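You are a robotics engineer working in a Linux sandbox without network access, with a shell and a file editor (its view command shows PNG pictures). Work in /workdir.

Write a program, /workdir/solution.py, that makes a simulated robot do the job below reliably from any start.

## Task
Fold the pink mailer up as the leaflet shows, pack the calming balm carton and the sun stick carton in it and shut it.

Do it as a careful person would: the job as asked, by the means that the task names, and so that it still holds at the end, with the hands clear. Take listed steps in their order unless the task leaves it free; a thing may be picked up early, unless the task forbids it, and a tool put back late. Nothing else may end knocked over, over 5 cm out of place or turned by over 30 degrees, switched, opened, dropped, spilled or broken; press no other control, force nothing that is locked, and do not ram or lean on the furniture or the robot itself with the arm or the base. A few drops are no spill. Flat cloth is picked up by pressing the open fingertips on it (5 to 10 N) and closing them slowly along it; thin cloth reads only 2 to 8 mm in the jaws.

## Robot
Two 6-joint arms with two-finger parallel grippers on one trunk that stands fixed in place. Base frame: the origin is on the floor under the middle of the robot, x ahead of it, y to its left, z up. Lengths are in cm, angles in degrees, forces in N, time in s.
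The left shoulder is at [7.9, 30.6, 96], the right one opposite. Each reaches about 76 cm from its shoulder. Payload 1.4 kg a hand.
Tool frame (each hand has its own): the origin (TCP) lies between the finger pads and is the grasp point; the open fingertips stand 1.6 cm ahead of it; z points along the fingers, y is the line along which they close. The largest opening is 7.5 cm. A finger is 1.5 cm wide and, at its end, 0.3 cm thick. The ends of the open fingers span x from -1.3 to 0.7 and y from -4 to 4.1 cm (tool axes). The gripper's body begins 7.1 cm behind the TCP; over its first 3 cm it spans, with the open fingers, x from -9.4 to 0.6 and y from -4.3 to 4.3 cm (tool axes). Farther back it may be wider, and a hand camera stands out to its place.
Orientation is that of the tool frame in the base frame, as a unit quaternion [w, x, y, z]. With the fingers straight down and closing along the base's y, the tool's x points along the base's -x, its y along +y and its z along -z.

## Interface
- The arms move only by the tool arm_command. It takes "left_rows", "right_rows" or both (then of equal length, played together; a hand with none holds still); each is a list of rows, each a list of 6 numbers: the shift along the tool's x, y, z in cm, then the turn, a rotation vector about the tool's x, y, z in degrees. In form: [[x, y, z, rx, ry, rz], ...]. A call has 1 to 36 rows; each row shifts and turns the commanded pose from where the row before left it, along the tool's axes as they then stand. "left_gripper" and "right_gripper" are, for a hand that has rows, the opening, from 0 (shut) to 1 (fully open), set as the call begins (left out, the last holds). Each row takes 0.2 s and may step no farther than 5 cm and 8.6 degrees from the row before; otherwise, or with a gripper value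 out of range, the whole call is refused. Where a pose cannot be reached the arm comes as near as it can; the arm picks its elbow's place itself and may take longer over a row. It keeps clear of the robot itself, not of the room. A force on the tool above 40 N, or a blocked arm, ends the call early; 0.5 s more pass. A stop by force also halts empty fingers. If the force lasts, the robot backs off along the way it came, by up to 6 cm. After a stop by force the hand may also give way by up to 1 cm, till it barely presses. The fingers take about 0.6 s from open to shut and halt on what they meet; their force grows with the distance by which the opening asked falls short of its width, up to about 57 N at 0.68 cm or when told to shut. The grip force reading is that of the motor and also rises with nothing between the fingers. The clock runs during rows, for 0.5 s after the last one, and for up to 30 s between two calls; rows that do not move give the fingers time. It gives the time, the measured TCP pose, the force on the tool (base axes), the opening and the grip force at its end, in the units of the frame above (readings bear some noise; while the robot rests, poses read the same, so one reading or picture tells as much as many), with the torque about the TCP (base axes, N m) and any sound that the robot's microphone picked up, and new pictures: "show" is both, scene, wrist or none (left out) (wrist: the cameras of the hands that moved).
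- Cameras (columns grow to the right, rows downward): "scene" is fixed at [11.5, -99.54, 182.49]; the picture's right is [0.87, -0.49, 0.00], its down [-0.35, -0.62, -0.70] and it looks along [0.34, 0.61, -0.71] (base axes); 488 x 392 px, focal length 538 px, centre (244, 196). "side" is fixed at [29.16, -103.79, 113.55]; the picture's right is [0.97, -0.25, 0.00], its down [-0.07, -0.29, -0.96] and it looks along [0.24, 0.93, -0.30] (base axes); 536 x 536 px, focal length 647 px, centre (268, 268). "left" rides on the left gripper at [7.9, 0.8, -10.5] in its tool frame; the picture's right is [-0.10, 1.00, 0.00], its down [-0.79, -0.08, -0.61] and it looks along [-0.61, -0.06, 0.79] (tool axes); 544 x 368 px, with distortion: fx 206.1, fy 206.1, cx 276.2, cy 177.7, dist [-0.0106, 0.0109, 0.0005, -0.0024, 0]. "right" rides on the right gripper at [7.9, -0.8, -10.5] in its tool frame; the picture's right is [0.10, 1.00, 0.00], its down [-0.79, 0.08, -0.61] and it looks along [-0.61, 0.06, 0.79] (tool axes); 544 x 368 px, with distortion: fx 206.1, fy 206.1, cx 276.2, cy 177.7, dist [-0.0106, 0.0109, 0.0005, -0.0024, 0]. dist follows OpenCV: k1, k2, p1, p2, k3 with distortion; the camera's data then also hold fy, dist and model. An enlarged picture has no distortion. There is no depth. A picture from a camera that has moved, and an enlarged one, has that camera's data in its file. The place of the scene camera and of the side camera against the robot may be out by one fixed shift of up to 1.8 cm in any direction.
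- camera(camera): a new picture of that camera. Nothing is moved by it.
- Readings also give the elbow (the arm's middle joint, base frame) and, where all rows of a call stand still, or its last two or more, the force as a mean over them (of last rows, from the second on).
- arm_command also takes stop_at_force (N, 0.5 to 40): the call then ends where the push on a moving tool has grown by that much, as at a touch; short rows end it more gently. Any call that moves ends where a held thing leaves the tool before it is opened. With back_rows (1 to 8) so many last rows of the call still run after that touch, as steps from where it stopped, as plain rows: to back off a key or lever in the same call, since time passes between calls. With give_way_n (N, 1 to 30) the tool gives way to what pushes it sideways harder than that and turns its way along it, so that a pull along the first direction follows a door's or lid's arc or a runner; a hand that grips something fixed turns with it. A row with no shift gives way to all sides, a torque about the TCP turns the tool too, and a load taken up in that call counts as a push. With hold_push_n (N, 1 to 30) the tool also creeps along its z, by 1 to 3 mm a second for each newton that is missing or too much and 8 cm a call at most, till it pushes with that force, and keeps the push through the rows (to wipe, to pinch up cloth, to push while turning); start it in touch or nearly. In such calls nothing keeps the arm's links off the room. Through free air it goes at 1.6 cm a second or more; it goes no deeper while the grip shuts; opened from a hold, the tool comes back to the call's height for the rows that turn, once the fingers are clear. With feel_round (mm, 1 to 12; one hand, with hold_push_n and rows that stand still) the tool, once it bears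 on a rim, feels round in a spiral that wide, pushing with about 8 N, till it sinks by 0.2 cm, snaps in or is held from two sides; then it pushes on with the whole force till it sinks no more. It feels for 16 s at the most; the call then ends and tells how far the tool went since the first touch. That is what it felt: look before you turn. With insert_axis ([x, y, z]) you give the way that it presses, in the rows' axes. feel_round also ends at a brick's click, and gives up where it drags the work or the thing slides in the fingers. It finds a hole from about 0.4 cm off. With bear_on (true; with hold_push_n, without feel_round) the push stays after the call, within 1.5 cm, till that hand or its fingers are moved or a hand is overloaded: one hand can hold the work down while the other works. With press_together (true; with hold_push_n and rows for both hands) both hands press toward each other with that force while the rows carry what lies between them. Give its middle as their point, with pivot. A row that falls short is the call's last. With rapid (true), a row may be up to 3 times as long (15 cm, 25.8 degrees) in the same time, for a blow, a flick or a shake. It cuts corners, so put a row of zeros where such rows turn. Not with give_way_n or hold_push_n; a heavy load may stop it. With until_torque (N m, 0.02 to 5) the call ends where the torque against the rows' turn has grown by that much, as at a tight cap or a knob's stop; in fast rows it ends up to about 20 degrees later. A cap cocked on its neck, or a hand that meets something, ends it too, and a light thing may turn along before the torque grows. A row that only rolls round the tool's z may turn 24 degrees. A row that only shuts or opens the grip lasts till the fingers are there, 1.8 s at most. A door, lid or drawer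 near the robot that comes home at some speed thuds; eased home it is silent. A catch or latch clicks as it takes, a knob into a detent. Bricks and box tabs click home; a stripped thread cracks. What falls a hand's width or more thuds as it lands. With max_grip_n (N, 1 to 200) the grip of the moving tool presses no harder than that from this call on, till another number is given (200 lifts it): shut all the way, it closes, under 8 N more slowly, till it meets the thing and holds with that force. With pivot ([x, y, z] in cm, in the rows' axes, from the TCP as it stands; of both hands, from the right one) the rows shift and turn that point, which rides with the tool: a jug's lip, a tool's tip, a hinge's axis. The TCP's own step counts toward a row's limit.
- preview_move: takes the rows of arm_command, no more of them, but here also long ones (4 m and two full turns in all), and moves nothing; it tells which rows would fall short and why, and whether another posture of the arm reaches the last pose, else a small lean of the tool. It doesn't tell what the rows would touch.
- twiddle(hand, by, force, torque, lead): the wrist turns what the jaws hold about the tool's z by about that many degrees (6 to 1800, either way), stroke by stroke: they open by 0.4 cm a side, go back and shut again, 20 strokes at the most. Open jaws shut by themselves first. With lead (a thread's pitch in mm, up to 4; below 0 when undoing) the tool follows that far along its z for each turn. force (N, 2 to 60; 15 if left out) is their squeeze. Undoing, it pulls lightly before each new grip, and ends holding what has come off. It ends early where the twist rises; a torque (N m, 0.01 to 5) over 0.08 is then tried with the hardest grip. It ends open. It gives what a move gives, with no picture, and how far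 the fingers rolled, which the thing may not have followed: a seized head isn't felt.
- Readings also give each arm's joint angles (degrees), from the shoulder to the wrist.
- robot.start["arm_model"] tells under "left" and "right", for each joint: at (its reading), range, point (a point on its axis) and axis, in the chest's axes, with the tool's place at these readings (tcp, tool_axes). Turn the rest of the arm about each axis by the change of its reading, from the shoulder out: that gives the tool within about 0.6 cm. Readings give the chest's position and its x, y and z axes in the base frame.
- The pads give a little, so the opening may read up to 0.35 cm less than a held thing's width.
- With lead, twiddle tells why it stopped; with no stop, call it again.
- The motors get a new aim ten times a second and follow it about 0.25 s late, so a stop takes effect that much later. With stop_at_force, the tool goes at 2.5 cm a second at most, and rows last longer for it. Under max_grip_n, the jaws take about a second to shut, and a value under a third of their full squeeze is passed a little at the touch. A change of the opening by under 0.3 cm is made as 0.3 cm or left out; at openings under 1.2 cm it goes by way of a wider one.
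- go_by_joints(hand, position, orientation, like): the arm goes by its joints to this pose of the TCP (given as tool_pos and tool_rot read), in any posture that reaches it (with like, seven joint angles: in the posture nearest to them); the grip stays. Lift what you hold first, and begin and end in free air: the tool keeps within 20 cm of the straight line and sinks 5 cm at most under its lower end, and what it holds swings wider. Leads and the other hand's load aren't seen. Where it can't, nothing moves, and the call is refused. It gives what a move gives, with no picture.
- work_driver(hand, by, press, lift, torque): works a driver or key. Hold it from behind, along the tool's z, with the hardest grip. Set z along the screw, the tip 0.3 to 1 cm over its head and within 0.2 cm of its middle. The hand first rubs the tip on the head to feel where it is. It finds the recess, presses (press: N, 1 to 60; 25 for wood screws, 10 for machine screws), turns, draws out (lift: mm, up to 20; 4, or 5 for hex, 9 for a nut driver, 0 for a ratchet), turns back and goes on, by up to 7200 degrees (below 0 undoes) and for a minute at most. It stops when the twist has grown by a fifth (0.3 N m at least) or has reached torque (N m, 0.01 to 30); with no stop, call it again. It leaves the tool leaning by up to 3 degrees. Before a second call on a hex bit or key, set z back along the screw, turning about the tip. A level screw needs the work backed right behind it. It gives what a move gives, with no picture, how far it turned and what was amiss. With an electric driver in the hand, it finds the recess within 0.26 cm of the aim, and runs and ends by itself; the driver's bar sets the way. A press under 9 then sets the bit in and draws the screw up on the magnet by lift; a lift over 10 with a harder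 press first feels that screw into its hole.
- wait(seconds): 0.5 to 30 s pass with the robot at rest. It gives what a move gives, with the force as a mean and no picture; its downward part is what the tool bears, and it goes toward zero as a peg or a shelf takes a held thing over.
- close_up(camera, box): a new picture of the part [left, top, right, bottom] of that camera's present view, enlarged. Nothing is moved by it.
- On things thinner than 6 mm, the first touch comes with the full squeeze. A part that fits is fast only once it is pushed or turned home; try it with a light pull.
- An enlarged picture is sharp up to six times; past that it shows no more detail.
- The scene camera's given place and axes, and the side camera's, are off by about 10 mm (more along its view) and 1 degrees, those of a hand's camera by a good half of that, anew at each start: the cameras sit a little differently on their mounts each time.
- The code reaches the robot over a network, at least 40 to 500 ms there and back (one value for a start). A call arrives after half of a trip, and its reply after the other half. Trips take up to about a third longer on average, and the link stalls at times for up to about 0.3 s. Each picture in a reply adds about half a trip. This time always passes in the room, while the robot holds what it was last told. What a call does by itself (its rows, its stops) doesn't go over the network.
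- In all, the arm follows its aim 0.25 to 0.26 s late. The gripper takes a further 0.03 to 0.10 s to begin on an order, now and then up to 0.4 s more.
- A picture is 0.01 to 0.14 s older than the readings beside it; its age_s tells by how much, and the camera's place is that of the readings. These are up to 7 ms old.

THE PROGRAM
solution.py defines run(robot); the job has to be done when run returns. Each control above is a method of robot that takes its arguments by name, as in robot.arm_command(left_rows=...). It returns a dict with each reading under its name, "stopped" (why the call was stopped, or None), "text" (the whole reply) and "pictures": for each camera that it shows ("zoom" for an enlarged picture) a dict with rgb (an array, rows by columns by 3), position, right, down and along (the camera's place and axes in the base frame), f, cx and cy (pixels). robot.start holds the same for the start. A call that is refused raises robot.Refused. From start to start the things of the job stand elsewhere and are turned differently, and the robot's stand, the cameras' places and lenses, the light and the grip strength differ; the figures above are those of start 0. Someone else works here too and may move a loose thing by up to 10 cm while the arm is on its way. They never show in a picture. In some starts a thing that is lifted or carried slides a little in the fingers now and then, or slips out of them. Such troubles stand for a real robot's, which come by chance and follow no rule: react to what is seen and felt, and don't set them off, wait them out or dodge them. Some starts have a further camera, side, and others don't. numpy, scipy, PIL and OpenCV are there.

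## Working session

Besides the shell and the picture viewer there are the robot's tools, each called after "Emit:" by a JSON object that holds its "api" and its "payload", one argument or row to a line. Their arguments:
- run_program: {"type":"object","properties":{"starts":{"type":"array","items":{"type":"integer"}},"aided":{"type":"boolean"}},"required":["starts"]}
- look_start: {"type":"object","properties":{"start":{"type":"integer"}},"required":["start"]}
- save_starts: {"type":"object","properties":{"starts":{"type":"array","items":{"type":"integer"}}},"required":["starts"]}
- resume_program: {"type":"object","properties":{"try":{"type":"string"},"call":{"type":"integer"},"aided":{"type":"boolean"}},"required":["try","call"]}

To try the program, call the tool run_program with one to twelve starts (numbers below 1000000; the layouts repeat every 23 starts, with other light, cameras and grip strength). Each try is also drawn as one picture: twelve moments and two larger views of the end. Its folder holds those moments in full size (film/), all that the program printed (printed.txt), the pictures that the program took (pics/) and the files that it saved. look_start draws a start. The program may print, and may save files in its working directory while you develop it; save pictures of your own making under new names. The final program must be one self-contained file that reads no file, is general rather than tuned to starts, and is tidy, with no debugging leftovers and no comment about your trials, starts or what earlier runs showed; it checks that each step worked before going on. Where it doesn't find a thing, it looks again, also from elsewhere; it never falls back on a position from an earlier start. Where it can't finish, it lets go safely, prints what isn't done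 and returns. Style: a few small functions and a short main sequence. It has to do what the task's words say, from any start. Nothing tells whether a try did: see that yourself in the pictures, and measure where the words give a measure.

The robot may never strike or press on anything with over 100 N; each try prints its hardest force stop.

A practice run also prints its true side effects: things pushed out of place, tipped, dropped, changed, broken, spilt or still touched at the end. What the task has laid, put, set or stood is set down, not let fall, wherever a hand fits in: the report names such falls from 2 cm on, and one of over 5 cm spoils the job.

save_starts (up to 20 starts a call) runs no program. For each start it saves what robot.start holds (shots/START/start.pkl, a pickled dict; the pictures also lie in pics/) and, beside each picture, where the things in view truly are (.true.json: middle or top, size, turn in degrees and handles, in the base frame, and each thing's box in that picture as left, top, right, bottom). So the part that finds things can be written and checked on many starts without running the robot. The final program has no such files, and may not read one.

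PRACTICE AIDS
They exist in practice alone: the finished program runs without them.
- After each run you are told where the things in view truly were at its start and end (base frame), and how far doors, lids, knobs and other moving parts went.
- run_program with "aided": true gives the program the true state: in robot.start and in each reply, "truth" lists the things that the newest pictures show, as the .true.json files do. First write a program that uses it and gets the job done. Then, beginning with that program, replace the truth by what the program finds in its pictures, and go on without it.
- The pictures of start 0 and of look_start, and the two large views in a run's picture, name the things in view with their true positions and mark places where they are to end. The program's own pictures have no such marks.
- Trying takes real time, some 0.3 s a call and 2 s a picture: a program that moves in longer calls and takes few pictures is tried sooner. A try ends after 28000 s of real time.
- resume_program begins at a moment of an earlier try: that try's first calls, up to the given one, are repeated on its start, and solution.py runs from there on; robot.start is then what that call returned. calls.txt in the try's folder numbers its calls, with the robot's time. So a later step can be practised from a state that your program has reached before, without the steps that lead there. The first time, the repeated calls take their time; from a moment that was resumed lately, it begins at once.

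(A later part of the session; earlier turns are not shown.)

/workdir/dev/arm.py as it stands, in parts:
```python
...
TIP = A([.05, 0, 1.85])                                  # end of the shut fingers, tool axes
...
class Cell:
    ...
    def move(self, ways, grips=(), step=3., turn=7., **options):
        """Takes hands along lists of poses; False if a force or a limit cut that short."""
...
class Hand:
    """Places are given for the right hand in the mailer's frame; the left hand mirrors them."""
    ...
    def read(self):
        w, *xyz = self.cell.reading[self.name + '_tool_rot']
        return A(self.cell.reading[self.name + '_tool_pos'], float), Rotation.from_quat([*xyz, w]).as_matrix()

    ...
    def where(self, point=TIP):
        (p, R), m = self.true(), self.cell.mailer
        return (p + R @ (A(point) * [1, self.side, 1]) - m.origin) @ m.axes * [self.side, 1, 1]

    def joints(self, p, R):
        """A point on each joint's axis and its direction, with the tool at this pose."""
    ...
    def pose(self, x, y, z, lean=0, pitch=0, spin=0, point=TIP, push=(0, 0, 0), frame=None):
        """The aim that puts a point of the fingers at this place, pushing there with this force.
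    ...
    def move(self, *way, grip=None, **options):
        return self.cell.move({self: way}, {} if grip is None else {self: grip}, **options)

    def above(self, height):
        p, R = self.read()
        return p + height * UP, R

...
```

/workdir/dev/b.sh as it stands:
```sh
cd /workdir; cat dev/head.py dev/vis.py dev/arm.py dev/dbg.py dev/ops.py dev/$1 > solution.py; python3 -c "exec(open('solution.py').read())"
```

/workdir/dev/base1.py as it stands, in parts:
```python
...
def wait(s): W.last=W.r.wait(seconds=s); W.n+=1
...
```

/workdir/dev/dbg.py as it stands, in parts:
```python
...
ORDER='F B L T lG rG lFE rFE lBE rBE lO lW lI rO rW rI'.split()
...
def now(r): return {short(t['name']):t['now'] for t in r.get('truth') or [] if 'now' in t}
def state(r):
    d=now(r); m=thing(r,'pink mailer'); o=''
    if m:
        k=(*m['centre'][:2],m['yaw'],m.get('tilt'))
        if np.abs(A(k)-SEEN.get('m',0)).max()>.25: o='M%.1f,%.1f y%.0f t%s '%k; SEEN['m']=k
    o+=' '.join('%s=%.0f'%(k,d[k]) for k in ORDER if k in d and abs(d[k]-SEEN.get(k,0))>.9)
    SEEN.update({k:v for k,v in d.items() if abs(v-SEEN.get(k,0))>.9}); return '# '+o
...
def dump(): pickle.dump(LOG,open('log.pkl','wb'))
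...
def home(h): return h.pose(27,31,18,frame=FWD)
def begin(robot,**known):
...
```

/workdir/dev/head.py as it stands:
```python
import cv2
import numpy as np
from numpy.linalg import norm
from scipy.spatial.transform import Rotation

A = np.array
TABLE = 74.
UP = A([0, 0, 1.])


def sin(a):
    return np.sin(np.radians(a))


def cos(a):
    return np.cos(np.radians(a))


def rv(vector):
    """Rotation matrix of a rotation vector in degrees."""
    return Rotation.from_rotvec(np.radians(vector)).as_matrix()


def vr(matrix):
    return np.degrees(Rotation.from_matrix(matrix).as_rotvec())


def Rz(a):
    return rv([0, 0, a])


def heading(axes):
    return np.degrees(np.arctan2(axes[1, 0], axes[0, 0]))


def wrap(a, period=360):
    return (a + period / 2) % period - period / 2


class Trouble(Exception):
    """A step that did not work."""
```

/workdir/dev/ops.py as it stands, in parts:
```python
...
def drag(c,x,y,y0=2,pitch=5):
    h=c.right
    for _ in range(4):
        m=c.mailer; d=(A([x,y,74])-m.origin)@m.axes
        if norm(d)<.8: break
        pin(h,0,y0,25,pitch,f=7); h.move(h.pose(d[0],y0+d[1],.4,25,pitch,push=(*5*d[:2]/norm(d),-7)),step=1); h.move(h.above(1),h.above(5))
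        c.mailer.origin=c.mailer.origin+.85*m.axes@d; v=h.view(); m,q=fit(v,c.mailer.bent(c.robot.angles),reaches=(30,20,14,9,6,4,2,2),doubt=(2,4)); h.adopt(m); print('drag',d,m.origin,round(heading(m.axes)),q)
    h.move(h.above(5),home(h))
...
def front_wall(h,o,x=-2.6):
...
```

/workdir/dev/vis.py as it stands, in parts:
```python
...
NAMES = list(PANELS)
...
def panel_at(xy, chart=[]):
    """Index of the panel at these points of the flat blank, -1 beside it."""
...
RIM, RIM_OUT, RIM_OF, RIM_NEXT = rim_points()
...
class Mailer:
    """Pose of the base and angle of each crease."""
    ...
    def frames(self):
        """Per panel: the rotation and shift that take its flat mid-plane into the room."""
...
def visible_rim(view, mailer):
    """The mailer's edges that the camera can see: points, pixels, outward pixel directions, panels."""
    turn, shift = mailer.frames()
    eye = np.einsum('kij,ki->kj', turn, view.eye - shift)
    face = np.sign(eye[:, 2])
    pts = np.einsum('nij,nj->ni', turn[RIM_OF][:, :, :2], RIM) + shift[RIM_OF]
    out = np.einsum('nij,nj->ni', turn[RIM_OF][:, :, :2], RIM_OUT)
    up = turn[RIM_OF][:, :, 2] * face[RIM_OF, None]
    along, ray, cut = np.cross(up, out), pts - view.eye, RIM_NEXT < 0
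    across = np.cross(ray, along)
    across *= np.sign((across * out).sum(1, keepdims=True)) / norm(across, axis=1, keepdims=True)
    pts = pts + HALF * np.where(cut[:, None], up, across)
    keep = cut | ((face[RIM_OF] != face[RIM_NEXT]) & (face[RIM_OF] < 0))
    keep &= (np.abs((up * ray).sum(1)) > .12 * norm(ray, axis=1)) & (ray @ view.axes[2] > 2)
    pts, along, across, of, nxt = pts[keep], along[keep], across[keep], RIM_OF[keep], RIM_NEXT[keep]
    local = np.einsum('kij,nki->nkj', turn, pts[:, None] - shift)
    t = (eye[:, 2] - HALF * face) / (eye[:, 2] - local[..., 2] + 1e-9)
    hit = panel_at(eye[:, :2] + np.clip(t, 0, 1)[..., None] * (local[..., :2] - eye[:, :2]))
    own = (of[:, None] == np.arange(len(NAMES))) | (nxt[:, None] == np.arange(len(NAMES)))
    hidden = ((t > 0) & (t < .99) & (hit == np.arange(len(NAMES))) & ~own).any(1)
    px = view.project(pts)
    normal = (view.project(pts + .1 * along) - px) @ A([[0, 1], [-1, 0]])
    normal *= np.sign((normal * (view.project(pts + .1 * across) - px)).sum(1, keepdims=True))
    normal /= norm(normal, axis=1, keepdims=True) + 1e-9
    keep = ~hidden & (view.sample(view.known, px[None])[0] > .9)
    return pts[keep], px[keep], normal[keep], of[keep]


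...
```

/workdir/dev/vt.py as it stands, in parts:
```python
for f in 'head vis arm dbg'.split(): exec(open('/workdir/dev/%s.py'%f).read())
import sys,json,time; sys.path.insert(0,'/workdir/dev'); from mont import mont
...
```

```bash
cd /workdir; cat > dev/e18.py <<'E'
def allnow(c,tag=''):
    d={}
    for cam in ('side','scene','left','right'):
        try: d.update(now(c.robot.camera(camera=cam)))
        except Exception as e: pass
    print(c.robot.n,tag,'t=%.0f'%c.reading['time'],' '.join('%s=%.1f'%(k,d[k]) for k in ORDER if k in d and abs(d[k])>1.5),state(c.robot.pic)[:24])
def run(robot):
    c,L,R=begin(robot,B=84,lG=88,rG=89,lBE=-9,rBE=-9); allnow(c)
    for i in range(4):
        c.reading=c.robot.wait(seconds=30); allnow(c)
    drag(c,44.5,2,-2,25); allnow(c); print('resume',c.robot.n)
    R.move(R.pose(12,-10,14,20,30,60)); front_wall(R,L); c.move({x:[x.above(6),home(x)] for x in c.hands}); allnow(c); print('resume',c.robot.n)
    for i in range(3):
        c.reading=c.robot.wait(seconds=30); allnow(c)
    dump()
E
sh dev/b.sh e18.py
```

```text
(no output)
```

Emit:
{"api": "resume_program", "payload": {
  "try": "034_start21",
  "call": 125,
  "aided": true
}}

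```text
start 21: the program ran to its end; ended at 495 s after 109 calls; force stops 0; side effects: none; picture: runs/035_start21/film.png
truly, at the start (base frame, cm): pink mailer middle [33.1, 8.2, 74.1], turned -102.0 degrees; calming balm carton middle [50.4, 34.7, 74.9], turned -177.0 degrees; pink mailer inside top [33.5, 8.1, 74.3], turned -102.0 degrees; sun stick carton middle [37.8, -24.7, 74.9], turned 82.0 degrees; pink mailer right wall top middle [29.8, -7.0, 74.1], turned to 0.0 degrees (shut 90.0, open 0.0); pink mailer right outer wall middle [30.6, -3.6, 74.1], turned to -0.0 degrees (shut 90.0, open 0.0); pink mailer right inner wall middle [29.1, -10.3, 74.1], turned to 0.0 degrees (shut 90.0, open 0.0); pink mailer right front ear middle [22.3, -0.7, 74.1], turned to -0.0 degrees (shut 90.0, open 0.0); pink mailer right back ear middle [39.2, -4.4, 74.1], turned to 0.0 degrees (shut 90.0, open 0.0); pink mailer front wall middle [24.6, 10.0, 74.1], turned to 0.0 degrees (shut 90.0, open 0.0); pink mailer back wall middle [41.7, 6.3, 74.1], turned to -0.0 degrees (shut 90.0, open 0.0); pink mailer right lid wing middle [48.1, -5.4, 74.1], turned to 0.0 degrees (shut 90.0, open 0.0); pink mailer lid middle [50.2, 4.4, 74.1], turned to -0.0 degrees (shut 90.0, open 0.0); pink mailer left front ear middle [27.0, 20.8, 74.1], turned to -0.0 degrees (shut 90.0, open 0.0); pink mailer left outer wall middle [35.7, 19.9, 74.1], turned to -0.0 degrees (shut 90.0, open 0.0); pink mailer left back ear middle [43.9, 17.1, 74.1], turned to 0.0 degrees (shut 90.0, open 0.0)
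truly, at the end (base frame, cm): pink mailer middle [45.1, 3.6, 74.1], turned -96.0 degrees; calming balm carton middle [50.4, 34.7, 74.9], turned -177.0 degrees; pink mailer inside top [45.5, 3.6, 74.3], turned -96.0 degrees; sun stick carton middle [37.8, -24.7, 74.9], turned 82.0 degrees; pink mailer left front ear middle [39.0, 14.8, 77.1], turned to -34.4 degrees (shut 90.0, open 0.0); pink mailer left inner wall middle [46.9, 22.4, 74.2], turned to -0.0 degrees (shut 90.0, open 0.0); pink mailer right inner wall middle [43.2, -15.2, 74.2], turned to 0.1 degrees (shut 90.0, open 0.0); pink mailer left wall top middle [46.6, 19.0, 74.2], turned to 0.2 degrees (shut 90.0, open 0.0); pink mailer right front ear middle [36.9, -6.2, 77.1], turned to -34.4 degrees (shut 90.0, open 0.0); pink mailer left outer wall middle [46.3, 15.5, 74.2], turned to 0.0 degrees (shut 90.0, open 0.0); pink mailer right wall top middle [43.6, -11.8, 74.2], turned to 0.1 degrees (shut 90.0, open 0.0); pink mailer left lid wing middle [54.0, 10.6, 85.9], turned to 86.0 degrees (shut 90.0, open 0.0); pink mailer front wall middle [39.4, 4.2, 77.3], turned to 88.5 degrees (shut 90.0, open 0.0); pink mailer right outer wall middle [43.9, -8.3, 74.1], turned to -0.0 degrees (shut 90.0, open 0.0); pink mailer left back ear middle [53.3, 13.8, 76.8], turned to -9.3 degrees (shut 90.0, open 0.0); pink mailer right lid wing middle [52.4, -4.9, 85.9], turned to 88.5 degrees (shut 90.0, open 0.0)
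truly, parts that move: pink mailer right wall top turns from 90 (shut) to 0 (open) degrees: 0 at the start, 0 to 0.1 on the way, 0.1 at the end; pink mailer right outer wall turns from 90 (shut) to 0 (open) degrees: -0 at the start, -0.3 to 0.1 on the way, -0 at the end; pink mailer right inner wall turns from 90 (shut) to 0 (open) degrees: 0 at the start, 0 to 0.1 on the way, 0.1 at the end; pink mailer right front ear turns from 90 (shut) to 0 (open) degrees: -0 at the start, -69.8 to -0 on the way, -34.4 at the end; pink mailer right back ear turns from 90 (shut) to 0 (open) degrees: 0 at the start, -23.1 to 0.1 on the way, -9.1 at the end; pink mailer front wall turns from 90 (shut) to 0 (open) degrees: 0 at the start, 0 to 159 on the way, 88.5 at the end; pink mailer back wall turns from 90 (shut) to 0 (open) degrees: -0 at the start, -0 to 147 on the way, 66.9 at the end; pink mailer right lid wing turns from 90 (shut) to 0 (open) degrees: 0 at the start, 0 to 117.6 on the way, 88.5 at the end
left mount [-0.7 -0.3  1.3] skew [-2.1  0.5  2.4] lift 0.43 q0.78
right mount [-0.1 -0.4  1.8] skew [0.7 0.8 2.9] lift 0.22 q0.75
10  t=184 lG=86.0 rG=89.1 lBE=-9.1 rBE=-9.1 # M37.4,4.6 y-104 t0 lG=
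15  t=217 lG=86.0 rG=89.1 lBE=-9.1 rBE=-9.1 # 
20  t=249 lG=86.0 rG=89.1 lBE=-9.1 rBE=-9.1 # 
25  t=281 lG=86.0 rG=89.1 lBE=-9.1 rBE=-9.1 # 
30  t=313 lG=86.0 rG=89.1 lBE=-9.1 rBE=-9.1 # 
drag [0.8 7.5 0. ] [45.8  4.8 74.1] -98 0.8951310861423221
drag [ 3.  -0.9  0. ] [45.4  4.1 74. ] -97 0.850909090909091
drag [ 2.2 -0.7  0. ] [45.4  4.  74.1] -97 0.8592592592592593
drag [ 2.1 -0.7  0. ] [45.3  3.8 74.1] -97 0.8953068592057761
59  t=354 lG=86.0 rG=88.5 lBE=-9.1 # M45.3,3.2 y-98 t0 
resume 59
62 f0 r [-2.08 -14.1 1.66] read [ -2.8 -14.1   1.7] F [1 0 1] q0.8 # 
65 tip l [2.81 13.6 13.94] read [ 2.5 13.6 14.2] F [ 1 -3  0] q0.1 # M45.5,3.2 y-98 t11 B=70
# 
68 under r [-2.86 -11.2 1.12] read [ -2.4 -10.5   1.1] F [-1  0  0] q0.3 # 
74 pinned r [-2.52 -11.5 0.42] read [ -3.4 -11.7   0.6] F [ 0  0 -2] q0.8 # M45.7,3.1 y-97 t0 F=14 B=68 lBE=-12
76 f120 r [-2.51 -4.1 4.69] read [-2.1 -3.6  4.7] F [ 1 -4  1] q0.8 # M45.8,3.0 y-96 t0 F=114 lBE=-13
78 f140 r [-2.47 -2.6 3.81] read [-2.1 -2.1  3.7] F [ 0 -4  3] q0.7 # F=134 lFE=-0
80 f150 r [-2.37 -2.4 3.64] read [-2.1 -1.9  3.4] F [ 0 -3  6] q0.7 # F=138 lFE=-6 rFE=-6
82 f160 r [-2.50 -2.1 3.29] read [-2.1 -1.7  3. ] F [ 3 -5  8] q0.7 # F=142 lFE=-16 rFE=-16
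84 f170 r [-2.50 -1.8 2.87] read [-2.2 -1.5  2.5] F [ 4 -7 15] q0.7 # F=148 lFE=-30 rFE=-30
86 f172 r [-2.58 -1.5 2.21] read [-2.2 -1.2  1.7] F [ 1 -4 15] q0.7 # F=159 lFE=-70 rFE=-70
88 rest r [-2.73 -12.3 9.87] read [ -2.3 -12.    9.8] F [ 0 -1 -1] q0.9 # F=89 lFE=-34 rFE=-34
# 
94  t=398 F=88.5 lG=86.0 rG=88.5 lFE=-34.4 rFE=-34.4 lBE=-9.3 # M45.1,3.6 y-96 t0 lBE=
resume 94
99  t=430 F=88.5 lG=86.0 rG=88.5 lFE=-34.4 rFE=-34.4 lBE=-9.3 # 
104  t=462 F=88.5 lG=86.0 rG=88.5 lFE=-34.4 rFE=-34.4 lBE=-9.3 # 
109  t=494 F=88.5 lG=86.0 rG=88.5 lFE=-34.4 rFE=-34.4 lBE=-9.3 #
```

```bash
cd /workdir; cat runs/027_start21/printed.txt | cut -c1-160; echo; cat runs/030_start21/printed.txt | cut -c1-160; ls runs/035_start21/pics | wc -l
```

```text
left mount [-0.9 -0.4  1.3] skew [-2.  -0.3  2.2] lift 0.15 q0.83
right mount [-0.  -0.4  1.9] skew [ 1.6 -0.3  2.6] lift 0.59 q0.93
rG push -0.09 0.15 | end 3.04 4.49 {'rG': 55} rest {'rG': 25}
lG push 0.02 0.06 | end 4.59 2.81 {'lG': 32} rest {'lG': 11}
34 w1 l [12.54 18.4 0.28] read [12.3 18.4  0.3] F [5 1 1] q1.0 # lG=14
36 w2 l [5.44 18.7 1.52] read [ 5.2 18.5  1.6] F [2 1 2] q0.8 # lG=154
38 w3 l [5.05 18.8 0.80] read [ 4.7 18.6  0.8] F [0 1 3] q0.7 # lG=172
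40 w4 l [9.69 18.8 8.91] read [10.  18.5  9.1] F [-2 -5 -1] q1.0 # lG=91
49 w1 r [11.25 18.4 0.87] read [11.2 18.3  1. ] F [1 0 1] q0.7 # 
51 w2 r [5.90 18.5 1.36] read [ 5.  18.4  1.4] F [ 5 -2  3] q0.8 # rG=152
53 w3 r [4.76 18.8 0.65] read [ 4.3 18.6  0.8] F [0 0 4] q0.6 # rG=172
55 w4 r [10.66 18.2 8.38] read [10.  18.7  8.7] F [-1  2 -1] q0.8 # rG=91
drag [2.  8.7 0. ] [39.6  6.4 74. ] -99 0.9534883720930233
drag [2.2 1.8 0. ] [40.7  5.1 73.9] -99 0.9151785714285714
drag [1.1 0.5 0. ] [40.9  4.8 74. ] -99 0.9244444444444444
drag [0.8 0.3 0. ] [41.   4.6 74. ] -99 0.9466666666666667
resume 82
rFE push -0.05 -0.00 | end 3.30 4.11 {'rFE': 52} rest {'rFE': 23}
101 u1 r [10.39 -9.1 0.59] read [10.4 -9.3  0.8] F [1 0 0] q0.6 # rFE=36
103 u2 r [8.13 -9.4 0.17] read [ 7.5 -9.8  0.4] F [10  0  6] q0.6 # M41.2,4.4 y-101 t0 F=3 rFE=53
105 a60 r [8.55 -9.1 0.85] read [ 7.9 -9.2  1.5] F [ 3 -1 -5] q0.7 # M41.3,4.5 y-102 t1 F=7 B=1 rFE=58
107 a105 r [7.13 -4.2 4.08] read [ 6.4 -4.   4.3] F [0 0 0] q0.8 # M41.3,4.5 y-102 t0 F=1 B=0 rFE=49
109 a155 r [7.21 -1.4 1.77] read [ 6.6 -1.2  2. ] F [ 0 -1  1] q0.8 # 
113 rest r [17.16 -9.6 9.54] read [ 16.1 -10.2   9.8] F [ 0  0 -1] q0.7 # 

left mount [-0.8 -0.3  1.3] skew [-1.9 -0.1  2.2] lift 0.12 q0.80
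right mount [-0.1 -0.4  1.8] skew [ 1.3 -0.2  2.9] lift 0.41 q0.92
drag [4.9 7.  0. ] [37.9  4.2 73.9] -99 0.9326424870466321
drag [2.  1.5 0. ] [39.2  2.6 74. ] -99 0.8888888888888888
  !! 23  ["right(row 11: the arm can't take that pose from this posture; short by 0.9 cm and 0.0 degrees)"]
27 grip r [7.77 17.1 2.12] read [ 7.8 16.9  2.1] F [ 2 -2  0] q0.9 # B=1 L=-1
0.25
29 l40 r [7.63 13.9 7.78] read [ 8.3 12.9  8.4] F [ 0  2 -3] q0.8 # M38.8,1.8 y-102 t2 F=2 B=30 L=-0 rG=89 lFE=2 lO=2
32 l90 r [7.04 4.9 11.65] read [ 8.7  3.5 11.2] F [ 1  3 -1] q0.5 # M38.2,1.5 y-105 t1 B=75 rG=86 lBE=-1
36 rest r [13.85 14.3 8.21] read [16.  11.6  7.8] F [ 0 -3  0] q0.7 # M38.2,1.5 y-105 t0 B=26 rG=89 lO=1
39 b0 r [9.88 15.0 2.86] read [12.1 12.5  2.6] F [ 0 -2  1] q0.8 # 
42 b70 r [5.79 7.7 5.61] read [5.5 7.7 5.9] F [2 1 0] q0.7 # M38.4,1.5 y-104 t0 B=81 L=1
45 b140 r [4.45 0.7 5.05] read [4.2 0.4 4.9] F [3 4 5] q0.8 # M38.3,1.5 y-105 t0 B=141 L=4 lBE=-12 rBE=-12
# 
48 held r [4.42 0.7 5.10] read [4.2 0.4 4.9] F [3 4 5] q0.8 # B=143 lBE=-18 rBE=-18
51 rest r [15.92 9.6 5.79] read [16.1  9.9  5.6] F [-1  0 -1] q0.7 # B=85 lBE=-7 rBE=-7
# 
resume 54
63 push r [6.23 -11.9 -0.06] read [  6.3 -11.4  -0.2] F [  4 -10   8] q0.8 # 
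65 end r [8.43 -4.4 3.89] read [ 8.3 -2.8  3.7] F [ 2 -1  0] q0.7 # M38.1,3.3 y-108 t0 F=0
67 rest r [5.05 -13.9 8.85] read [  5.5 -13.1   8.7] F [-1  1 -1] q0.8 # 
  !! 68  ["right(row 4: the arm would meet the robot's body; short by 2.4 cm and 0.0 degrees)"]
69 f0 r [5.34 -11.8 8.78] read [  5.6 -11.1   8.6] F [1 0 0] q0.7 # 
72 f90 r [5.97 -4.3 5.58] read [ 5.9 -3.9  5.8] F [1 0 0] q0.7 # 
74 f140 r [7.96 -1.2 2.06] read [ 8.  -0.6  2.1] F [0 0 0] q0.7 # 
76 held r [8.00 -1.2 2.02] read [ 8.  -0.6  2.1] F [0 0 0] q0.7 # 
78 rest r [5.58 -12.1 9.87] read [  5.7 -12.1   9.9] F [-1 -1 -2] q0.8 # 
# 
# M37.2,4.4 y-109 t0 lG=89
134
```

View /workdir/runs/035_start21/film.png

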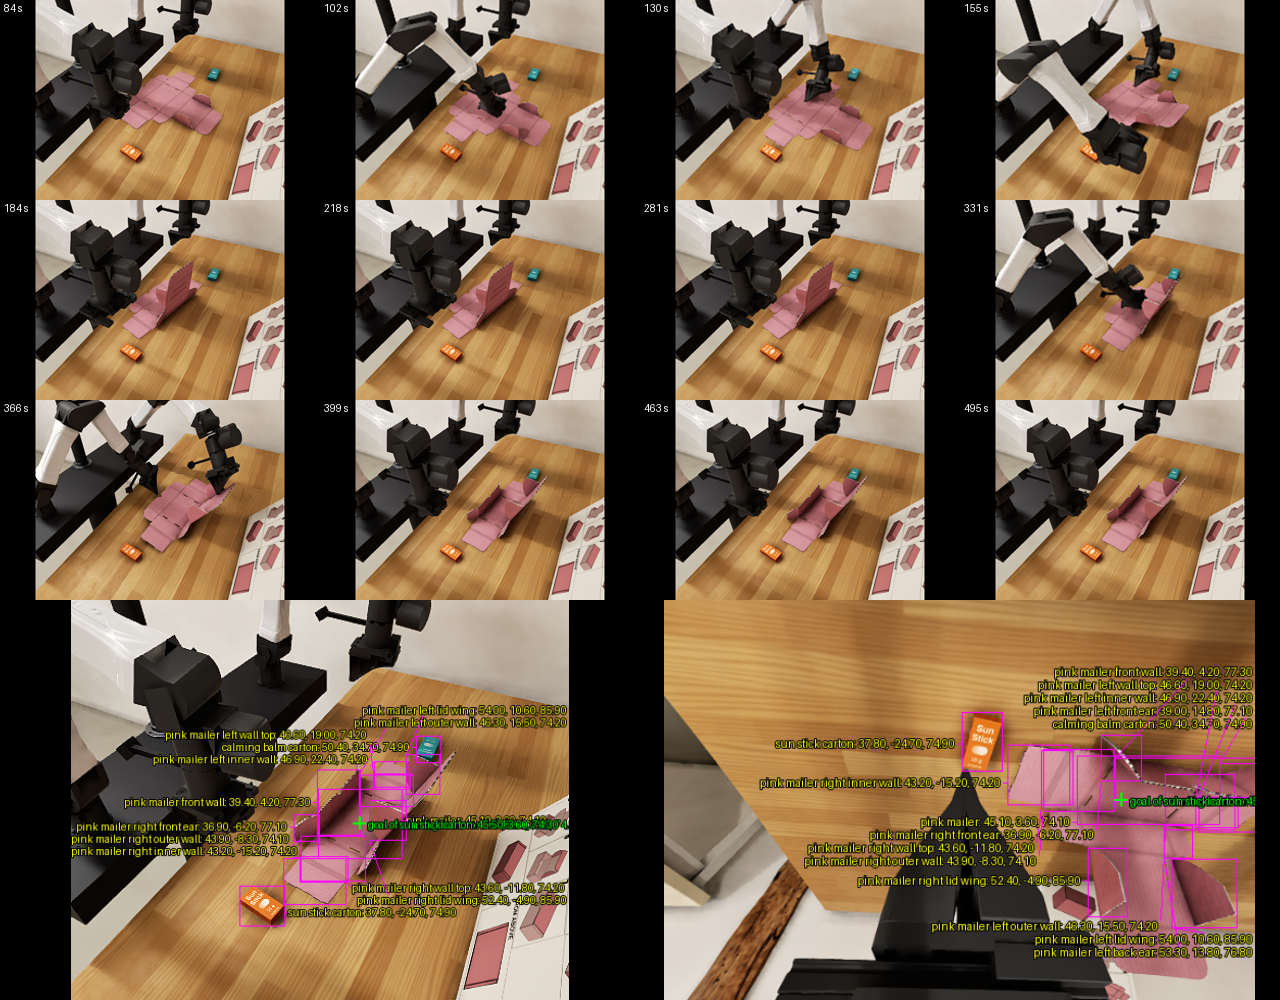

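```bash
cd /workdir
python3 - <<'E'
import pickle,numpy as np
np.set_printoptions(precision=2,suppress=True,linewidth=200)
s=pickle.load(open('shots/21/start.pkl','rb'))
m=s['arm_model']
for k,v in m['right'].items() if isinstance(m['right'],dict) else enumerate(m['right']): print(k,v)
print([ (j['range']) for j in m['left']['joints']] if 'joints' in m['left'] else '')
print(s['right_joint angles'], s['right_tool_pos'], s['right_tool_rot'])
for i in (0,5,9,13): 
    s=pickle.load(open('shots/%d/start.pkl'%i,'rb')); print(i,s['chest position'],s['left_tool_pos'],s['right_tool_pos'],list(s['pictures']))
E
ls runs/035_start21/pics | grep side | tr '\n' ' '
```

```text
at [45.11, 18.96, 0.0, 88.62, 72.08, 90.2, 44.89]
range [[-148.0, 173.0], [-88.0, 118.0], [0.0, 0.0], [2.0, 175.0], [-88.0, 88.0], [2.0, 178.0], [-118.0, 118.0]]
point [[6.0, -30.0, -4.09], [7.41, -28.58, 0.0], [7.41, -28.58, 0.0], [13.46, -22.51, 24.97], [31.23, -4.68, 23.29], [34.05, -1.85, 15.91], [31.28, -4.64, 12.36]]
axis [[0.0, 0.0, 1.0], [-0.7084, 0.7058, 0.0], [0.0, 0.0, 0.0], [-0.7084, 0.7058, 0.0], [-0.7084, 0.7058, 0.0], [-0.7058, -0.7084, -0.006], [0.0067, 0.0017, -1.0]]
slides [False, False, False, False, False, False, False]
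tcp [26.97, -4.63, -0.77]
tool_axes [[-1.0, -0.0037, -0.0068], [-0.0037, 1.0, 0.0017], [0.0067, 0.0017, -1.0]]

[45.1, 19.0, 0.0, 88.6, 72.1, 90.2, 44.9] [26.96, -4.61, 95.24] [0.003, -0.002, 1.0, 0.001]
0 [-0.0, 0.0, 96.01] [30.36, 38.96, 95.02] [24.0, -60.02, 95.36] ['scene', 'right', 'left', 'side']
5 [-0.0, -0.02, 96.01] [33.68, 29.76, 99.62] [30.56, -38.37, 94.98] ['scene', 'right', 'left', 'side']
9 [-0.0, -0.01, 96.01] [30.49, 13.51, 99.96] [31.29, -11.65, 97.5] ['scene', 'right', 'left', 'side']
13 [0.0, 0.01, 95.98] [28.25, 43.64, 95.17] [24.05, -48.78, 99.6] ['scene', 'right', 'left', 'side']
160_side.json 160_side.png 166_side.json 166_side.png 172_side.json 172_side.png 178_side.json 178_side.png 184_side.json 184_side.png 215_side.json 215_side.png 251_side.json 251_side.png 257_side.json 257_side.png 263_side.json 263_side.png 269_side.json 269_side.png 
```

```bash
cd /workdir; cat > dev/geo.py <<'E'
for f in 'head vis arm'.split(): exec(open('/workdir/dev/%s.py'%f).read())
from scipy.ndimage import distance_transform_edt as edt
from matplotlib.path import Path if False else None
E
cat > dev/geo.py <<'E'
for f in 'head vis arm'.split(): exec(open('/workdir/dev/%s.py'%f).read())
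from scipy.ndimage import distance_transform_edt as edt
import itertools
np.set_printoptions(precision=1,suppress=True,linewidth=200)
G=.2; LO=A([-13,-9,-28.]); SHP=(140,90,165); _S={}
def solid(w):
    if w not in _S:
        x,y,z=np.meshgrid(*[LO[i]+G*np.arange(SHP[i]) for i in range(3)],indexing='ij'); ay=abs(y)
        xmin=np.interp(z,(-5.5,-4.3,-3,1.6),(-9.4,-6.3,-4.5,-.55)); t=np.interp(z,(-5.4,-1.2,1.6),(2.4,.65,.25))
        s=(z<=1.65)&(z>=-7.1)&(x<=.65)&(x>=xmin)&(ay>=w/2-.1)&(ay<=np.minimum(w/2+t,max(4.3,w/2+.7)))
        s|=(z<=-6.3)&(z>=-10.1)&(x<=.65)&(x>=-9.4)&(ay<=np.where(z<-7.1,4.3,max(w/2+.5,2.4)))
        s|=(z<=-10)&(z>=-22)&((x+4.4)**2+y*y<3.1**2)
        s|=(abs(z+12.3)<.5)&(x>-4)&(x<8)&(ay<.8); s|=((x-8.6)**2+(z+11.4)**2<1.8**2)&(ay<2)
        pts=np.c_[x[s],y[s],z[s]]; _S[w]=((edt(~s)-edt(s)+s*.5-.5*~s)*G).astype(np.float32),pts[np.random.default_rng(0).choice(len(pts),2500)]
    return _S[w]
def sdf(w,p,R,pts):
    q=((pts-p)@R-LO)/G; ok=((q>0)&(q<A(SHP)-1)).all(1); d=np.full(len(pts),5.); i=np.round(q[ok]).astype(int); d[ok]=solid(w)[0][i[:,0],i[:,1],i[:,2]]; return d
g=np.stack(np.meshgrid(np.arange(-22.2,22.3,.45),np.arange(-12,29,.45)),-1).reshape(-1,2); k=panel_at(g); PX=np.r_[g[k>=0],RIM]; PK=np.r_[k[k>=0],RIM_OF]
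def cloud(m):
    t,s=m.frames(); return np.einsum('nij,nj->ni',t[PK][:,:,:2],PX)+s[PK]
LONG={'F':'front','B':'back','L':'lid','T':'tuck'}
for s,n in(('l','left '),('r','right ')): LONG.update({s+k:n+v for k,v in dict(G='wing',FE='front ear',BE='back ear',O='outer',W='top',I='inner').items()})
SHORT={v:k for k,v in LONG.items()}; SHORT['base']='base'
def M(x=44,y=0,yaw=-90,**a):
    d={}
    for k,v in a.items():
        for kk in ([k] if k in LONG else ['l'+k,'r'+k]): d[LONG[kk]]=v
    return Mailer([x,y,74],Rz(yaw),d)
class C: pass
def hands(m=None):
    c=C(); c.reading={s+'_tool_'+k:v for s in('left','right') for k,v in(('pos',[0,0,0]),('rot',[1,0,0,0]))}; c.mailer=m; return c,Hand(c,'left'),Hand(c,'right')
def ik(h,p,R):
    J=h.joints(p,R); hub,sh,el,fe,wr=[j[0] for j in J[:5]]; ac=J[1][1]; out=np.cross(ac,UP); ang=lambda v:np.degrees(np.arctan2(v@out,v[2]))
    q1=ang(el-sh); q3=wrap(ang(fe-el)-q1+13.76); q4=wrap(ang(wr-fe)-q1-q3); q5=90+np.degrees(np.arcsin(R[:,2]@ac)); ref=J[4][1]
    ref=ref*np.sign(np.cross(ac,wr-fe)@ref); q6=np.degrees(np.arctan2(np.cross(ref,R[:,0])@R[:,2],ref@R[:,0]))
    return dict(reach=51.6-norm(fe-sh),q4=88-abs(q4),q5=88-abs(q5-90),q6=118-abs(q6)),q6
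def check(h,pose,w,m,pts=None):
    p,R=pose; d=sdf(w,p,R,cloud(m) if pts is None else pts)-.15; o={}
    for k in np.unique(PK[d<2.5]): o[SHORT[NAMES[k]]]=d[PK==k].min()
    hp=solid(w)[1]@R.T+p; far=solid(w)[1][:,2]<-.5; o['table']=hp[far,2].min()-74; lo=hp[:,2]<90
    if lo.any(): o['body']=hp[lo,0].min()-21.5
    j=ik(h,p,R)[0]; o.update(reach=j['reach'],q4=j['q4']/4,q6=j['q6']/4,q5=j['q5']/4); return o
def between(a,wa,b,wb): return min(sdf(wa,*a,solid(wb)[1]@b[1].T+b[0]).min(),norm(a[0]-a[1]@[4.4,0,16.6]-b[0]+b[1]@[4.4,0,16.6])-20)
def fmt(o,lim=1.5): return ' '.join('%s%.1f'%(k+':',v) for k,v in sorted(o.items(),key=lambda t:t[1]) if v<lim)
def search(h,stages,skip=(),leans=range(-10,61,10),pitches=range(-20,61,10),spins=range(-90,91,30),top=4,cap=2.):
    """stages: [(mailer,(x,y,z),w,point)] one orientation for all"""
    res=[]; cl=[cloud(s[0]) for s in stages]
    for o in itertools.product(leans,pitches,spins):
        worst={}
        for (m,xyz,w,pt),c in zip(stages,cl):
            for k,v in check(h,h.pose(*xyz,*o,point=pt,frame=m),w,m,c).items(): worst[k]=min(worst.get(k,9),v)
            if min([9]+[v+skip.get(k,0) for k,v in worst.items()])<-.3: break
        else: res.append((min([cap]+[v+skip.get(k,0) for k,v in worst.items()]),o,worst))
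    res.sort(key=lambda r:-r[0])
    for r in res[:top]: print('   ',r[1],fmt(r[2],2))
    return res
E
cat > dev/g1.py <<'E'
exec(open('/workdir/dev/geo.py').read())
c,L,R=hands()
print(ik(R,A([26.97,-4.63,95.23]),A([[-1,0,0],[0,1,0],[0,0,-1.]])))
def ear(E,end,z,r=3.8,t=.6):
    u,v=r*cos(E)+t*sin(E),r*sin(E)-t*cos(E); return (8.48+u,end*(5.65-v),z)
for name,end,Fw in(('rFE',-1,86),('rBE',1,0),('rBE',1,86)):
  for rng in ((-10,30,60,90,120,150,160),(-10,30,60),(60,90,120),(120,150,160)):
    print(name,'F',Fw,rng)
    search(R,[(M(F=Fw,B=84,G=88,**{name:E}),ear(E,end,2.),0,TIP) for E in rng],{name:1.6,'base':2,'rO':2,'F':.3*(end<0),'B':.3*(end>0)},top=3)
E
time python3 dev/g1.py
```

```text
({'reach': np.float64(10.52211899707607), 'q4': np.float64(15.589596925016792), 'q5': np.float64(88.0), 'q6': np.float64(73.0)}, np.float64(45.00000000000001))
rFE F 86 (-10, 30, 60, 90, 120, 150, 160)
    (50, 10, -30) rFE:-0.6 F:0.5 rBE:1.0 rO:1.5 base:1.5
    (60, 20, -30) rFE:-0.5 F:0.5 rI:1.1 rBE:1.2 rO:1.5 base:1.5 rW:1.5 table:1.5
    (40, 0, -60) rFE:-0.7 F:0.5 rI:1.2 rO:1.4 base:1.5 rW:1.6 table:1.8
rFE F 86 (-10, 30, 60)
    (30, 40, 60) rFE:0.0 F:1.3 rO:1.3
    (0, 40, -60) rFE:-0.0 F:1.4 rO:1.5 body:1.7
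    (10, 20, -90) rFE:-0.0 rO:1.6 q6:1.8
rFE F 86 (60, 90, 120)
    (50, 20, 0) rFE:0.2 rO:1.4 base:1.4
    (50, 30, 0) rFE:0.2 rO:1.3 base:1.3 F:1.8
    (50, 30, -30) rFE:0.1 base:1.5 rO:1.5
rFE F 86 (120, 150, 160)
    (50, 10, -30) rFE:-0.0 F:0.5 rBE:1.0 base:1.5 rO:1.8
    (60, 20, -30) rFE:-0.0 F:0.5 rI:1.1 rBE:1.2 base:1.5 rW:1.5 table:1.5 rO:1.7
    (40, 0, -60) rFE:0.2 F:0.5 rI:1.2 base:1.5 rW:1.6 rO:1.6 table:1.8
rBE F 0 (-10, 30, 60, 90, 120, 150, 160)
    (0, 60, -90) rBE:-0.5 base:1.5 rO:1.5 q6:1.6 B:1.8
    (10, 60, -90) rBE:-0.5 rO:1.5 base:1.5 rW:1.5 rI:1.5 B:1.8 rFE:1.8
    (10, 60, -60) rBE:-0.5 base:1.2 rO:1.3 B:1.8
rBE F 0 (-10, 30, 60)
    (50, -20, 90) rBE:-0.3 rO:1.2 reach:1.6 table:2.0
    (-10, 60, -90) rBE:-0.5 q6:1.3 rO:1.5 base:2.0
    (0, 50, -60) rBE:-0.5 rG:1.3 rO:1.3
rBE F 0 (60, 90, 120)
    (50, 30, 0) rBE:0.2 rO:1.3 base:1.3 rG:1.8
    (40, 10, -30) rBE:0.0 rO:1.6 base:1.6 B:1.7 rG:1.8
    (50, 10, -30) rBE:0.0 rO:1.5 base:1.5 B:1.8
rBE F 0 (120, 150, 160)
    (20, 60, -60) rBE:0.3 base:1.3 B:1.8 rO:2.0
    (20, 60, 90) rBE:0.3 base:1.4 B:1.7 rO:1.7
    (40, 50, 90) rBE:0.4 base:1.2 B:1.6 rO:1.7 rG:1.9 rI:2.0
rBE F 86 (-10, 30, 60, 90, 120, 150, 160)
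    (50, 50, -30) rBE:-0.5 B:0.9 rFE:1.1 base:1.2 rO:1.2 rG:1.3 rI:1.5 L:1.6 rW:1.7 table:1.7
    (50, 50, -60) rBE:-0.5 B:0.9 rI:1.1 rW:1.3 rO:1.3 base:1.5 table:1.5 rFE:2.0
    (40, 40, -60) rBE:-0.5 rFE:1.0 B:1.1 rG:1.3 rO:1.5 base:1.5
rBE F 86 (-10, 30, 60)
    (50, -20, 90) rBE:-0.3 rO:1.2 reach:1.6 table:2.0
    (30, -10, -60) rBE:-0.5 rO:1.5 rG:1.5
    (30, 10, -90) rBE:-0.5 rG:1.4 rO:1.5
rBE F 86 (60, 90, 120)
    (50, 30, 0) rBE:0.2 rO:1.3 base:1.3 rG:1.8
    (40, 10, -30) rBE:0.0 rO:1.6 base:1.6 B:1.7 rG:1.8
    (50, 10, -30) rBE:0.0 rO:1.5 base:1.5 B:1.8
rBE F 86 (120, 150, 160)
    (50, 50, -30) rBE:0.3 B:0.9 rFE:1.1 base:1.2 rG:1.3 rO:1.6 L:1.6 rW:1.7 rI:1.7 table:1.7
    (50, 50, -60) rBE:0.3 B:0.9 rI:1.1 rW:1.3 rO:1.3 base:1.5 table:1.5 rFE:2.0
    (40, 40, -60) rBE:0.4 rFE:1.0 B:1.1 rG:1.3 base:1.5 rO:1.9
real	0m17.019s
user	0m16.441s
sys	0m0.391s
```

```bash
cd /workdir; cat > dev/g2.py <<'E'
exec(open('/workdir/dev/geo.py').read())
c,L,R=hands()
sk={'base':3,'lO':0}
m=M(F=86,B=84,G=88,FE=85,BE=85,lO=91,lW=90,lI=90)
print('pin in box')
for xy in ((0,0),(0,-1.5),(0,1.5),(2,0),(2,1.5),(-2,0)):
    print(xy); search(L,[(m,(*xy,.5),0,TIP)],sk,leans=range(10,51,5),pitches=range(0,41,10),top=2)
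print('pin on flap, ears flat / ears in')
for mm in (M(F=86,B=84,G=88,FE=-30,BE=-10),M(F=86,B=84,G=88,FE=85,BE=85)):
  for xy in ((11.5,0),(11.5,-1.5)):
    print(xy); search(L,[(mm,(*xy,.5),0,TIP)],{'lO':3,'base':3,'lW':2,'lI':2},leans=range(20,51,10),pitches=range(0,41,10),spins=(-30,0,30),top=2)
print('roll')
def roll(psi,w,y,r=4.7):
    m=M(F=86,B=84,G=88,FE=88,BE=88,rO=91,rW=psi/2,rI=psi/2); t,s=m.frames(); k=NAMES.index('right inner')
    p=(t[k]@[15.82+r,y,-.4]+s[k]-m.origin)@m.axes
    return m,p,w,(.05,-w/2,1.85)
for y in (-2,-1,0,1):
  for psi,w in ((90,5.7),(120,4.8),(150,3.1),(176,1.2)):
    print(y,psi,roll(psi,w,y)[1]); search(R,[roll(psi,w,y)],{'rI':1.5,'rO':1.5,'rW':1.5,'rFE':1,'rBE':1},leans=range(0,41,5),pitches=range(0,46,5),spins=(-10,0,10),top=1)
E
time python3 dev/g2.py
```

```text
pin in box
(0, 0)
    (20, 10, 90) base:0.2 F:1.5 rG:1.8
    (10, 30, 0) base:0.0 lG:1.4 F:1.6 L:1.8
(0, -1.5)
    (25, 0, 90) base:0.2 F:1.9
    (20, 0, 90) base:0.2 rG:1.7
(0, 1.5)
    (10, 40, 0) base:-0.0 F:1.4 lG:1.4 lW:1.9 lI:1.9
    (20, 10, 90) base:0.2 lG:1.2 rG:1.4
(2, 0)
    (10, 10, 90) base:0.2 rG:1.8 F:1.9
    (15, 10, 90) base:0.2 F:1.7 lG:2.0
(2, 1.5)
    (10, 10, 90) base:0.3 lG:1.6 rG:1.7
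    (15, 10, 90) base:0.2 lG:1.5
(-2, 0)
    (10, 30, 0) base:0.0 F:1.6 L:1.8
    (15, 30, 0) base:0.0 F:1.6 L:1.6
pin on flap, ears flat / ears in
(11.5, 0)
    (20, 10, -30) lO:0.2
    (20, 10, 0) lO:0.2
(11.5, -1.5)
    (20, 0, -30) lO:0.2
    (20, 10, -30) lO:0.2
(11.5, 0)
    (20, 0, -30) lO:0.2
    (20, 0, 0) lO:0.2
(11.5, -1.5)
    (20, 0, -30) lO:0.2
    (20, 0, 0) lO:0.2
roll
-2 90 [ 3.5 -2.   7.2]
    (0, 20, 0) rI:0.2
-2 120 [ 3.9 -2.   4.7]
    (0, 20, 0) rI:0.2 rG:1.9
-2 150 [ 5.4 -2.   2.7]
    (0, 20, 10) rI:-0.0 rG:0.7 F:1.0 rW:1.0 rFE:1.6 rO:1.6
-2 176 [ 7.4 -2.   1.8]
    (30, 15, -10) rW:-0.7 rI:-0.7 rFE:-0.5 rO:-0.5 rG:0.6 rBE:0.7 base:1.4 L:1.9
-1 90 [ 3.5 -1.   7.2]
    (0, 25, 10) rI:0.2
-1 120 [ 3.9 -1.   4.7]
    (0, 20, 0) rI:0.2 L:1.7 rG:1.8
-1 150 [ 5.4 -1.   2.7]
    (0, 30, 10) rI:-0.0 rW:0.8 F:1.0 rG:1.0 rO:1.5 rFE:1.5 base:2.0
-1 176 [ 7.4 -1.   1.8]
    (30, 25, -10) rW:-0.8 rI:-0.7 rFE:-0.5 rO:-0.5 rBE:0.3 rG:0.6 base:1.3
0 90 [ 3.5 -0.   7.2]
    (0, 25, 10) rI:0.1 L:1.7 T:1.7
0 120 [ 3.9 -0.   4.7]
    (0, 25, 0) rI:0.0 L:1.6 rG:1.8
0 150 [ 5.4 -0.   2.7]
    (0, 35, 10) rI:-0.0 rW:0.7 rG:1.0 F:1.4 rFE:1.4 rO:1.4 base:1.8
0 176 [ 7.4 -0.   1.8]
    (30, 30, -10) rW:-0.8 rI:-0.7 rFE:-0.5 rO:-0.5 rBE:-0.3 rG:0.6 base:1.2
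1 90 [3.5 1.  7.2]
    (0, 30, 0) rI:0.2 T:1.8
1 120 [3.9 1.  4.7]
    (0, 35, 0) rI:0.2 rG:1.9
1 150 [5.4 1.  2.7]
    (0, 40, 10) rI:-0.0 rW:0.6 rG:1.0 rO:1.2 rFE:1.3 F:1.6 base:1.7
1 176 [7.4 1.  1.8]
    (35, 20, -10) rO:-0.8 rW:-0.8 rBE:-0.5 rI:-0.5 rFE:0.2 rG:0.6 base:1.3 L:1.6
real	0m10.808s
user	0m10.182s
sys	0m0.662s
```

```bash
cd /workdir; cat > dev/g3.py <<'E'
exec(open('/workdir/dev/geo.py').read())
c,L,R=hands()
def arc(r,a,t=.45): return r*cos(a)+t*sin(a),.15+r*sin(a)-t*cos(a)
print('pin for front wall')
ms=[M(F=F,B=84,G=88,FE=E,BE=-10) for F,E in ((90,0),(120,0),(140,-10),(150,-35),(160,-70))]
for xy in ((7,2.6),(6,2),(7,1.5),(4,2.5),(11,2.5),(11,1.5)):
    print(xy); search(L,[(m,(*xy,.5),0,TIP) for m in ms],{'base':3,'lO':3},leans=range(30,61,5),pitches=range(0,46,5),spins=(-60,-30,0,30),top=2)
print('front pusher')
for x in (-2.6,0,2.6):
  print(x); search(R,[(M(F=a,B=84,G=88,FE=0,BE=-10),(x,-5.65-arc(5,a)[0],arc(5,a)[1]),0,TIP) for a in (60,90,120,140,160)],{'F':1.5},leans=range(0,51,10),pitches=range(20,56,5),spins=(30,60,90),top=2)
print('hold front')
m=M(F=88,B=84,G=88,FE=85,BE=85,lO=91,lW=90,lI=90)
for x in (2.5,3.5):
  for lean in (25,35,45):
    for w in (.3,4.):
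        hp=L.pose(x,-5.65,4.2,lean,0,90,point=(0,0,0),frame=m); print(x,lean,w,fmt(check(L,hp,w,m),2))
    def ear(E,end,z,r=3.8,t=.6):
        u,v=r*cos(E)+t*sin(E),r*sin(E)-t*cos(E); return (8.48+u,end*(5.65-v),z)
    print('   gaps',A([between(hp,.3,R.pose(*ear(160,e,2),*o,frame=m),0) for e,o in ((-1,(50,10,-30)),(1,(40,40,-60)),(1,(50,50,-60)),(1,(50,50,-30)))]+[between(hp,.3,R.pose(8.45,-1,3.5,0,28,0,point=(0,0,0),frame=m),1.2)]))
E
time python3 dev/g3.py
```

```text
pin for front wall
(7, 2.6)
    (40, 30, -30) base:0.0 lFE:0.7 F:0.7 lBE:0.8 lO:0.8 B:1.9
    (50, 35, -30) base:-0.0 lBE:0.6 lO:0.6 lFE:0.7 F:0.8 lI:1.3 lW:1.3 table:1.7 B:1.9
(6, 2)
    (35, 10, -60) base:0.0 lBE:0.2 lFE:0.2 F:0.4 lO:0.7 lG:1.0 lI:1.3 lW:1.6 table:1.6
    (40, 25, 0) base:-0.0 lFE:0.2 F:0.2 lG:0.3 lBE:0.5 L:0.7 B:1.4 lO:1.6
(7, 1.5)
    (35, 0, -60) base:0.0 lO:0.2 F:0.5 lBE:0.6 lFE:0.6 lI:0.8 lW:1.4 table:1.5 lG:1.9
    (30, 0, -60) base:0.2 lBE:0.4 F:0.5 lO:0.5 lFE:0.6 lG:1.3 table:1.8 lI:1.9
(4, 2.5)
    (55, 35, 0) table:-0.3 lG:-0.3 lBE:-0.3 lFE:-0.3 base:-0.0 F:-0.0 B:0.6 L:0.7 lO:0.8 lW:1.1 lI:1.4
(11, 2.5)
    (30, 25, -30) lO:0.2 base:1.7
    (35, 25, -30) lO:0.2 base:1.8
(11, 1.5)
    (35, 15, -30) lO:0.0 base:1.8 lFE:1.9 lBE:2.0
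    (40, 20, -30) lO:0.1 base:1.8 lW:1.9 lFE:1.9
front pusher
-2.6
    (0, 25, 90) F:-0.0
    (0, 30, 90) F:-0.0 base:2.0
0
    (20, 40, 60) F:0.0 base:1.6
    (30, 35, 60) F:0.0 base:1.7
2.6
    (0, 25, 90) F:-0.0
    (0, 30, 90) F:-0.0 base:2.0
hold front
2.5 25 0.3 F:-0.3
2.5 25 4.0 F:1.6
   gaps [ 5.   2.9  5.   5.  -6. ]
2.5 35 0.3 F:-0.3
2.5 35 4.0 F:1.6
   gaps [ 5.   4.8  5.   5.  -3.1]
2.5 45 0.3 F:-0.3 lW:1.6 lI:1.6 lFE:1.9 lO:1.9
2.5 45 4.0 F:1.6 lW:1.6 lI:1.6 lO:1.9
   gaps [ 5.   5.   5.   5.  -0.4]
3.5 25 0.3 F:-0.3
3.5 25 4.0 F:1.6
   gaps [ 5.   3.9  5.   5.  -5. ]
3.5 35 0.3 F:-0.3 lW:1.6 lI:1.6
3.5 35 4.0 F:1.6 lW:1.6 lI:1.6
   gaps [ 5.   5.   5.   5.  -2.1]
3.5 45 0.3 F:-0.3 lW:0.7 lI:0.7 lFE:1.2 lO:1.4
3.5 45 4.0 lW:0.7 lI:0.7 lFE:1.4 lO:1.4 F:1.6
   gaps [5.  5.  5.  5.  0.6]
real	0m8.950s
user	0m8.419s
sys	0m0.586s
```

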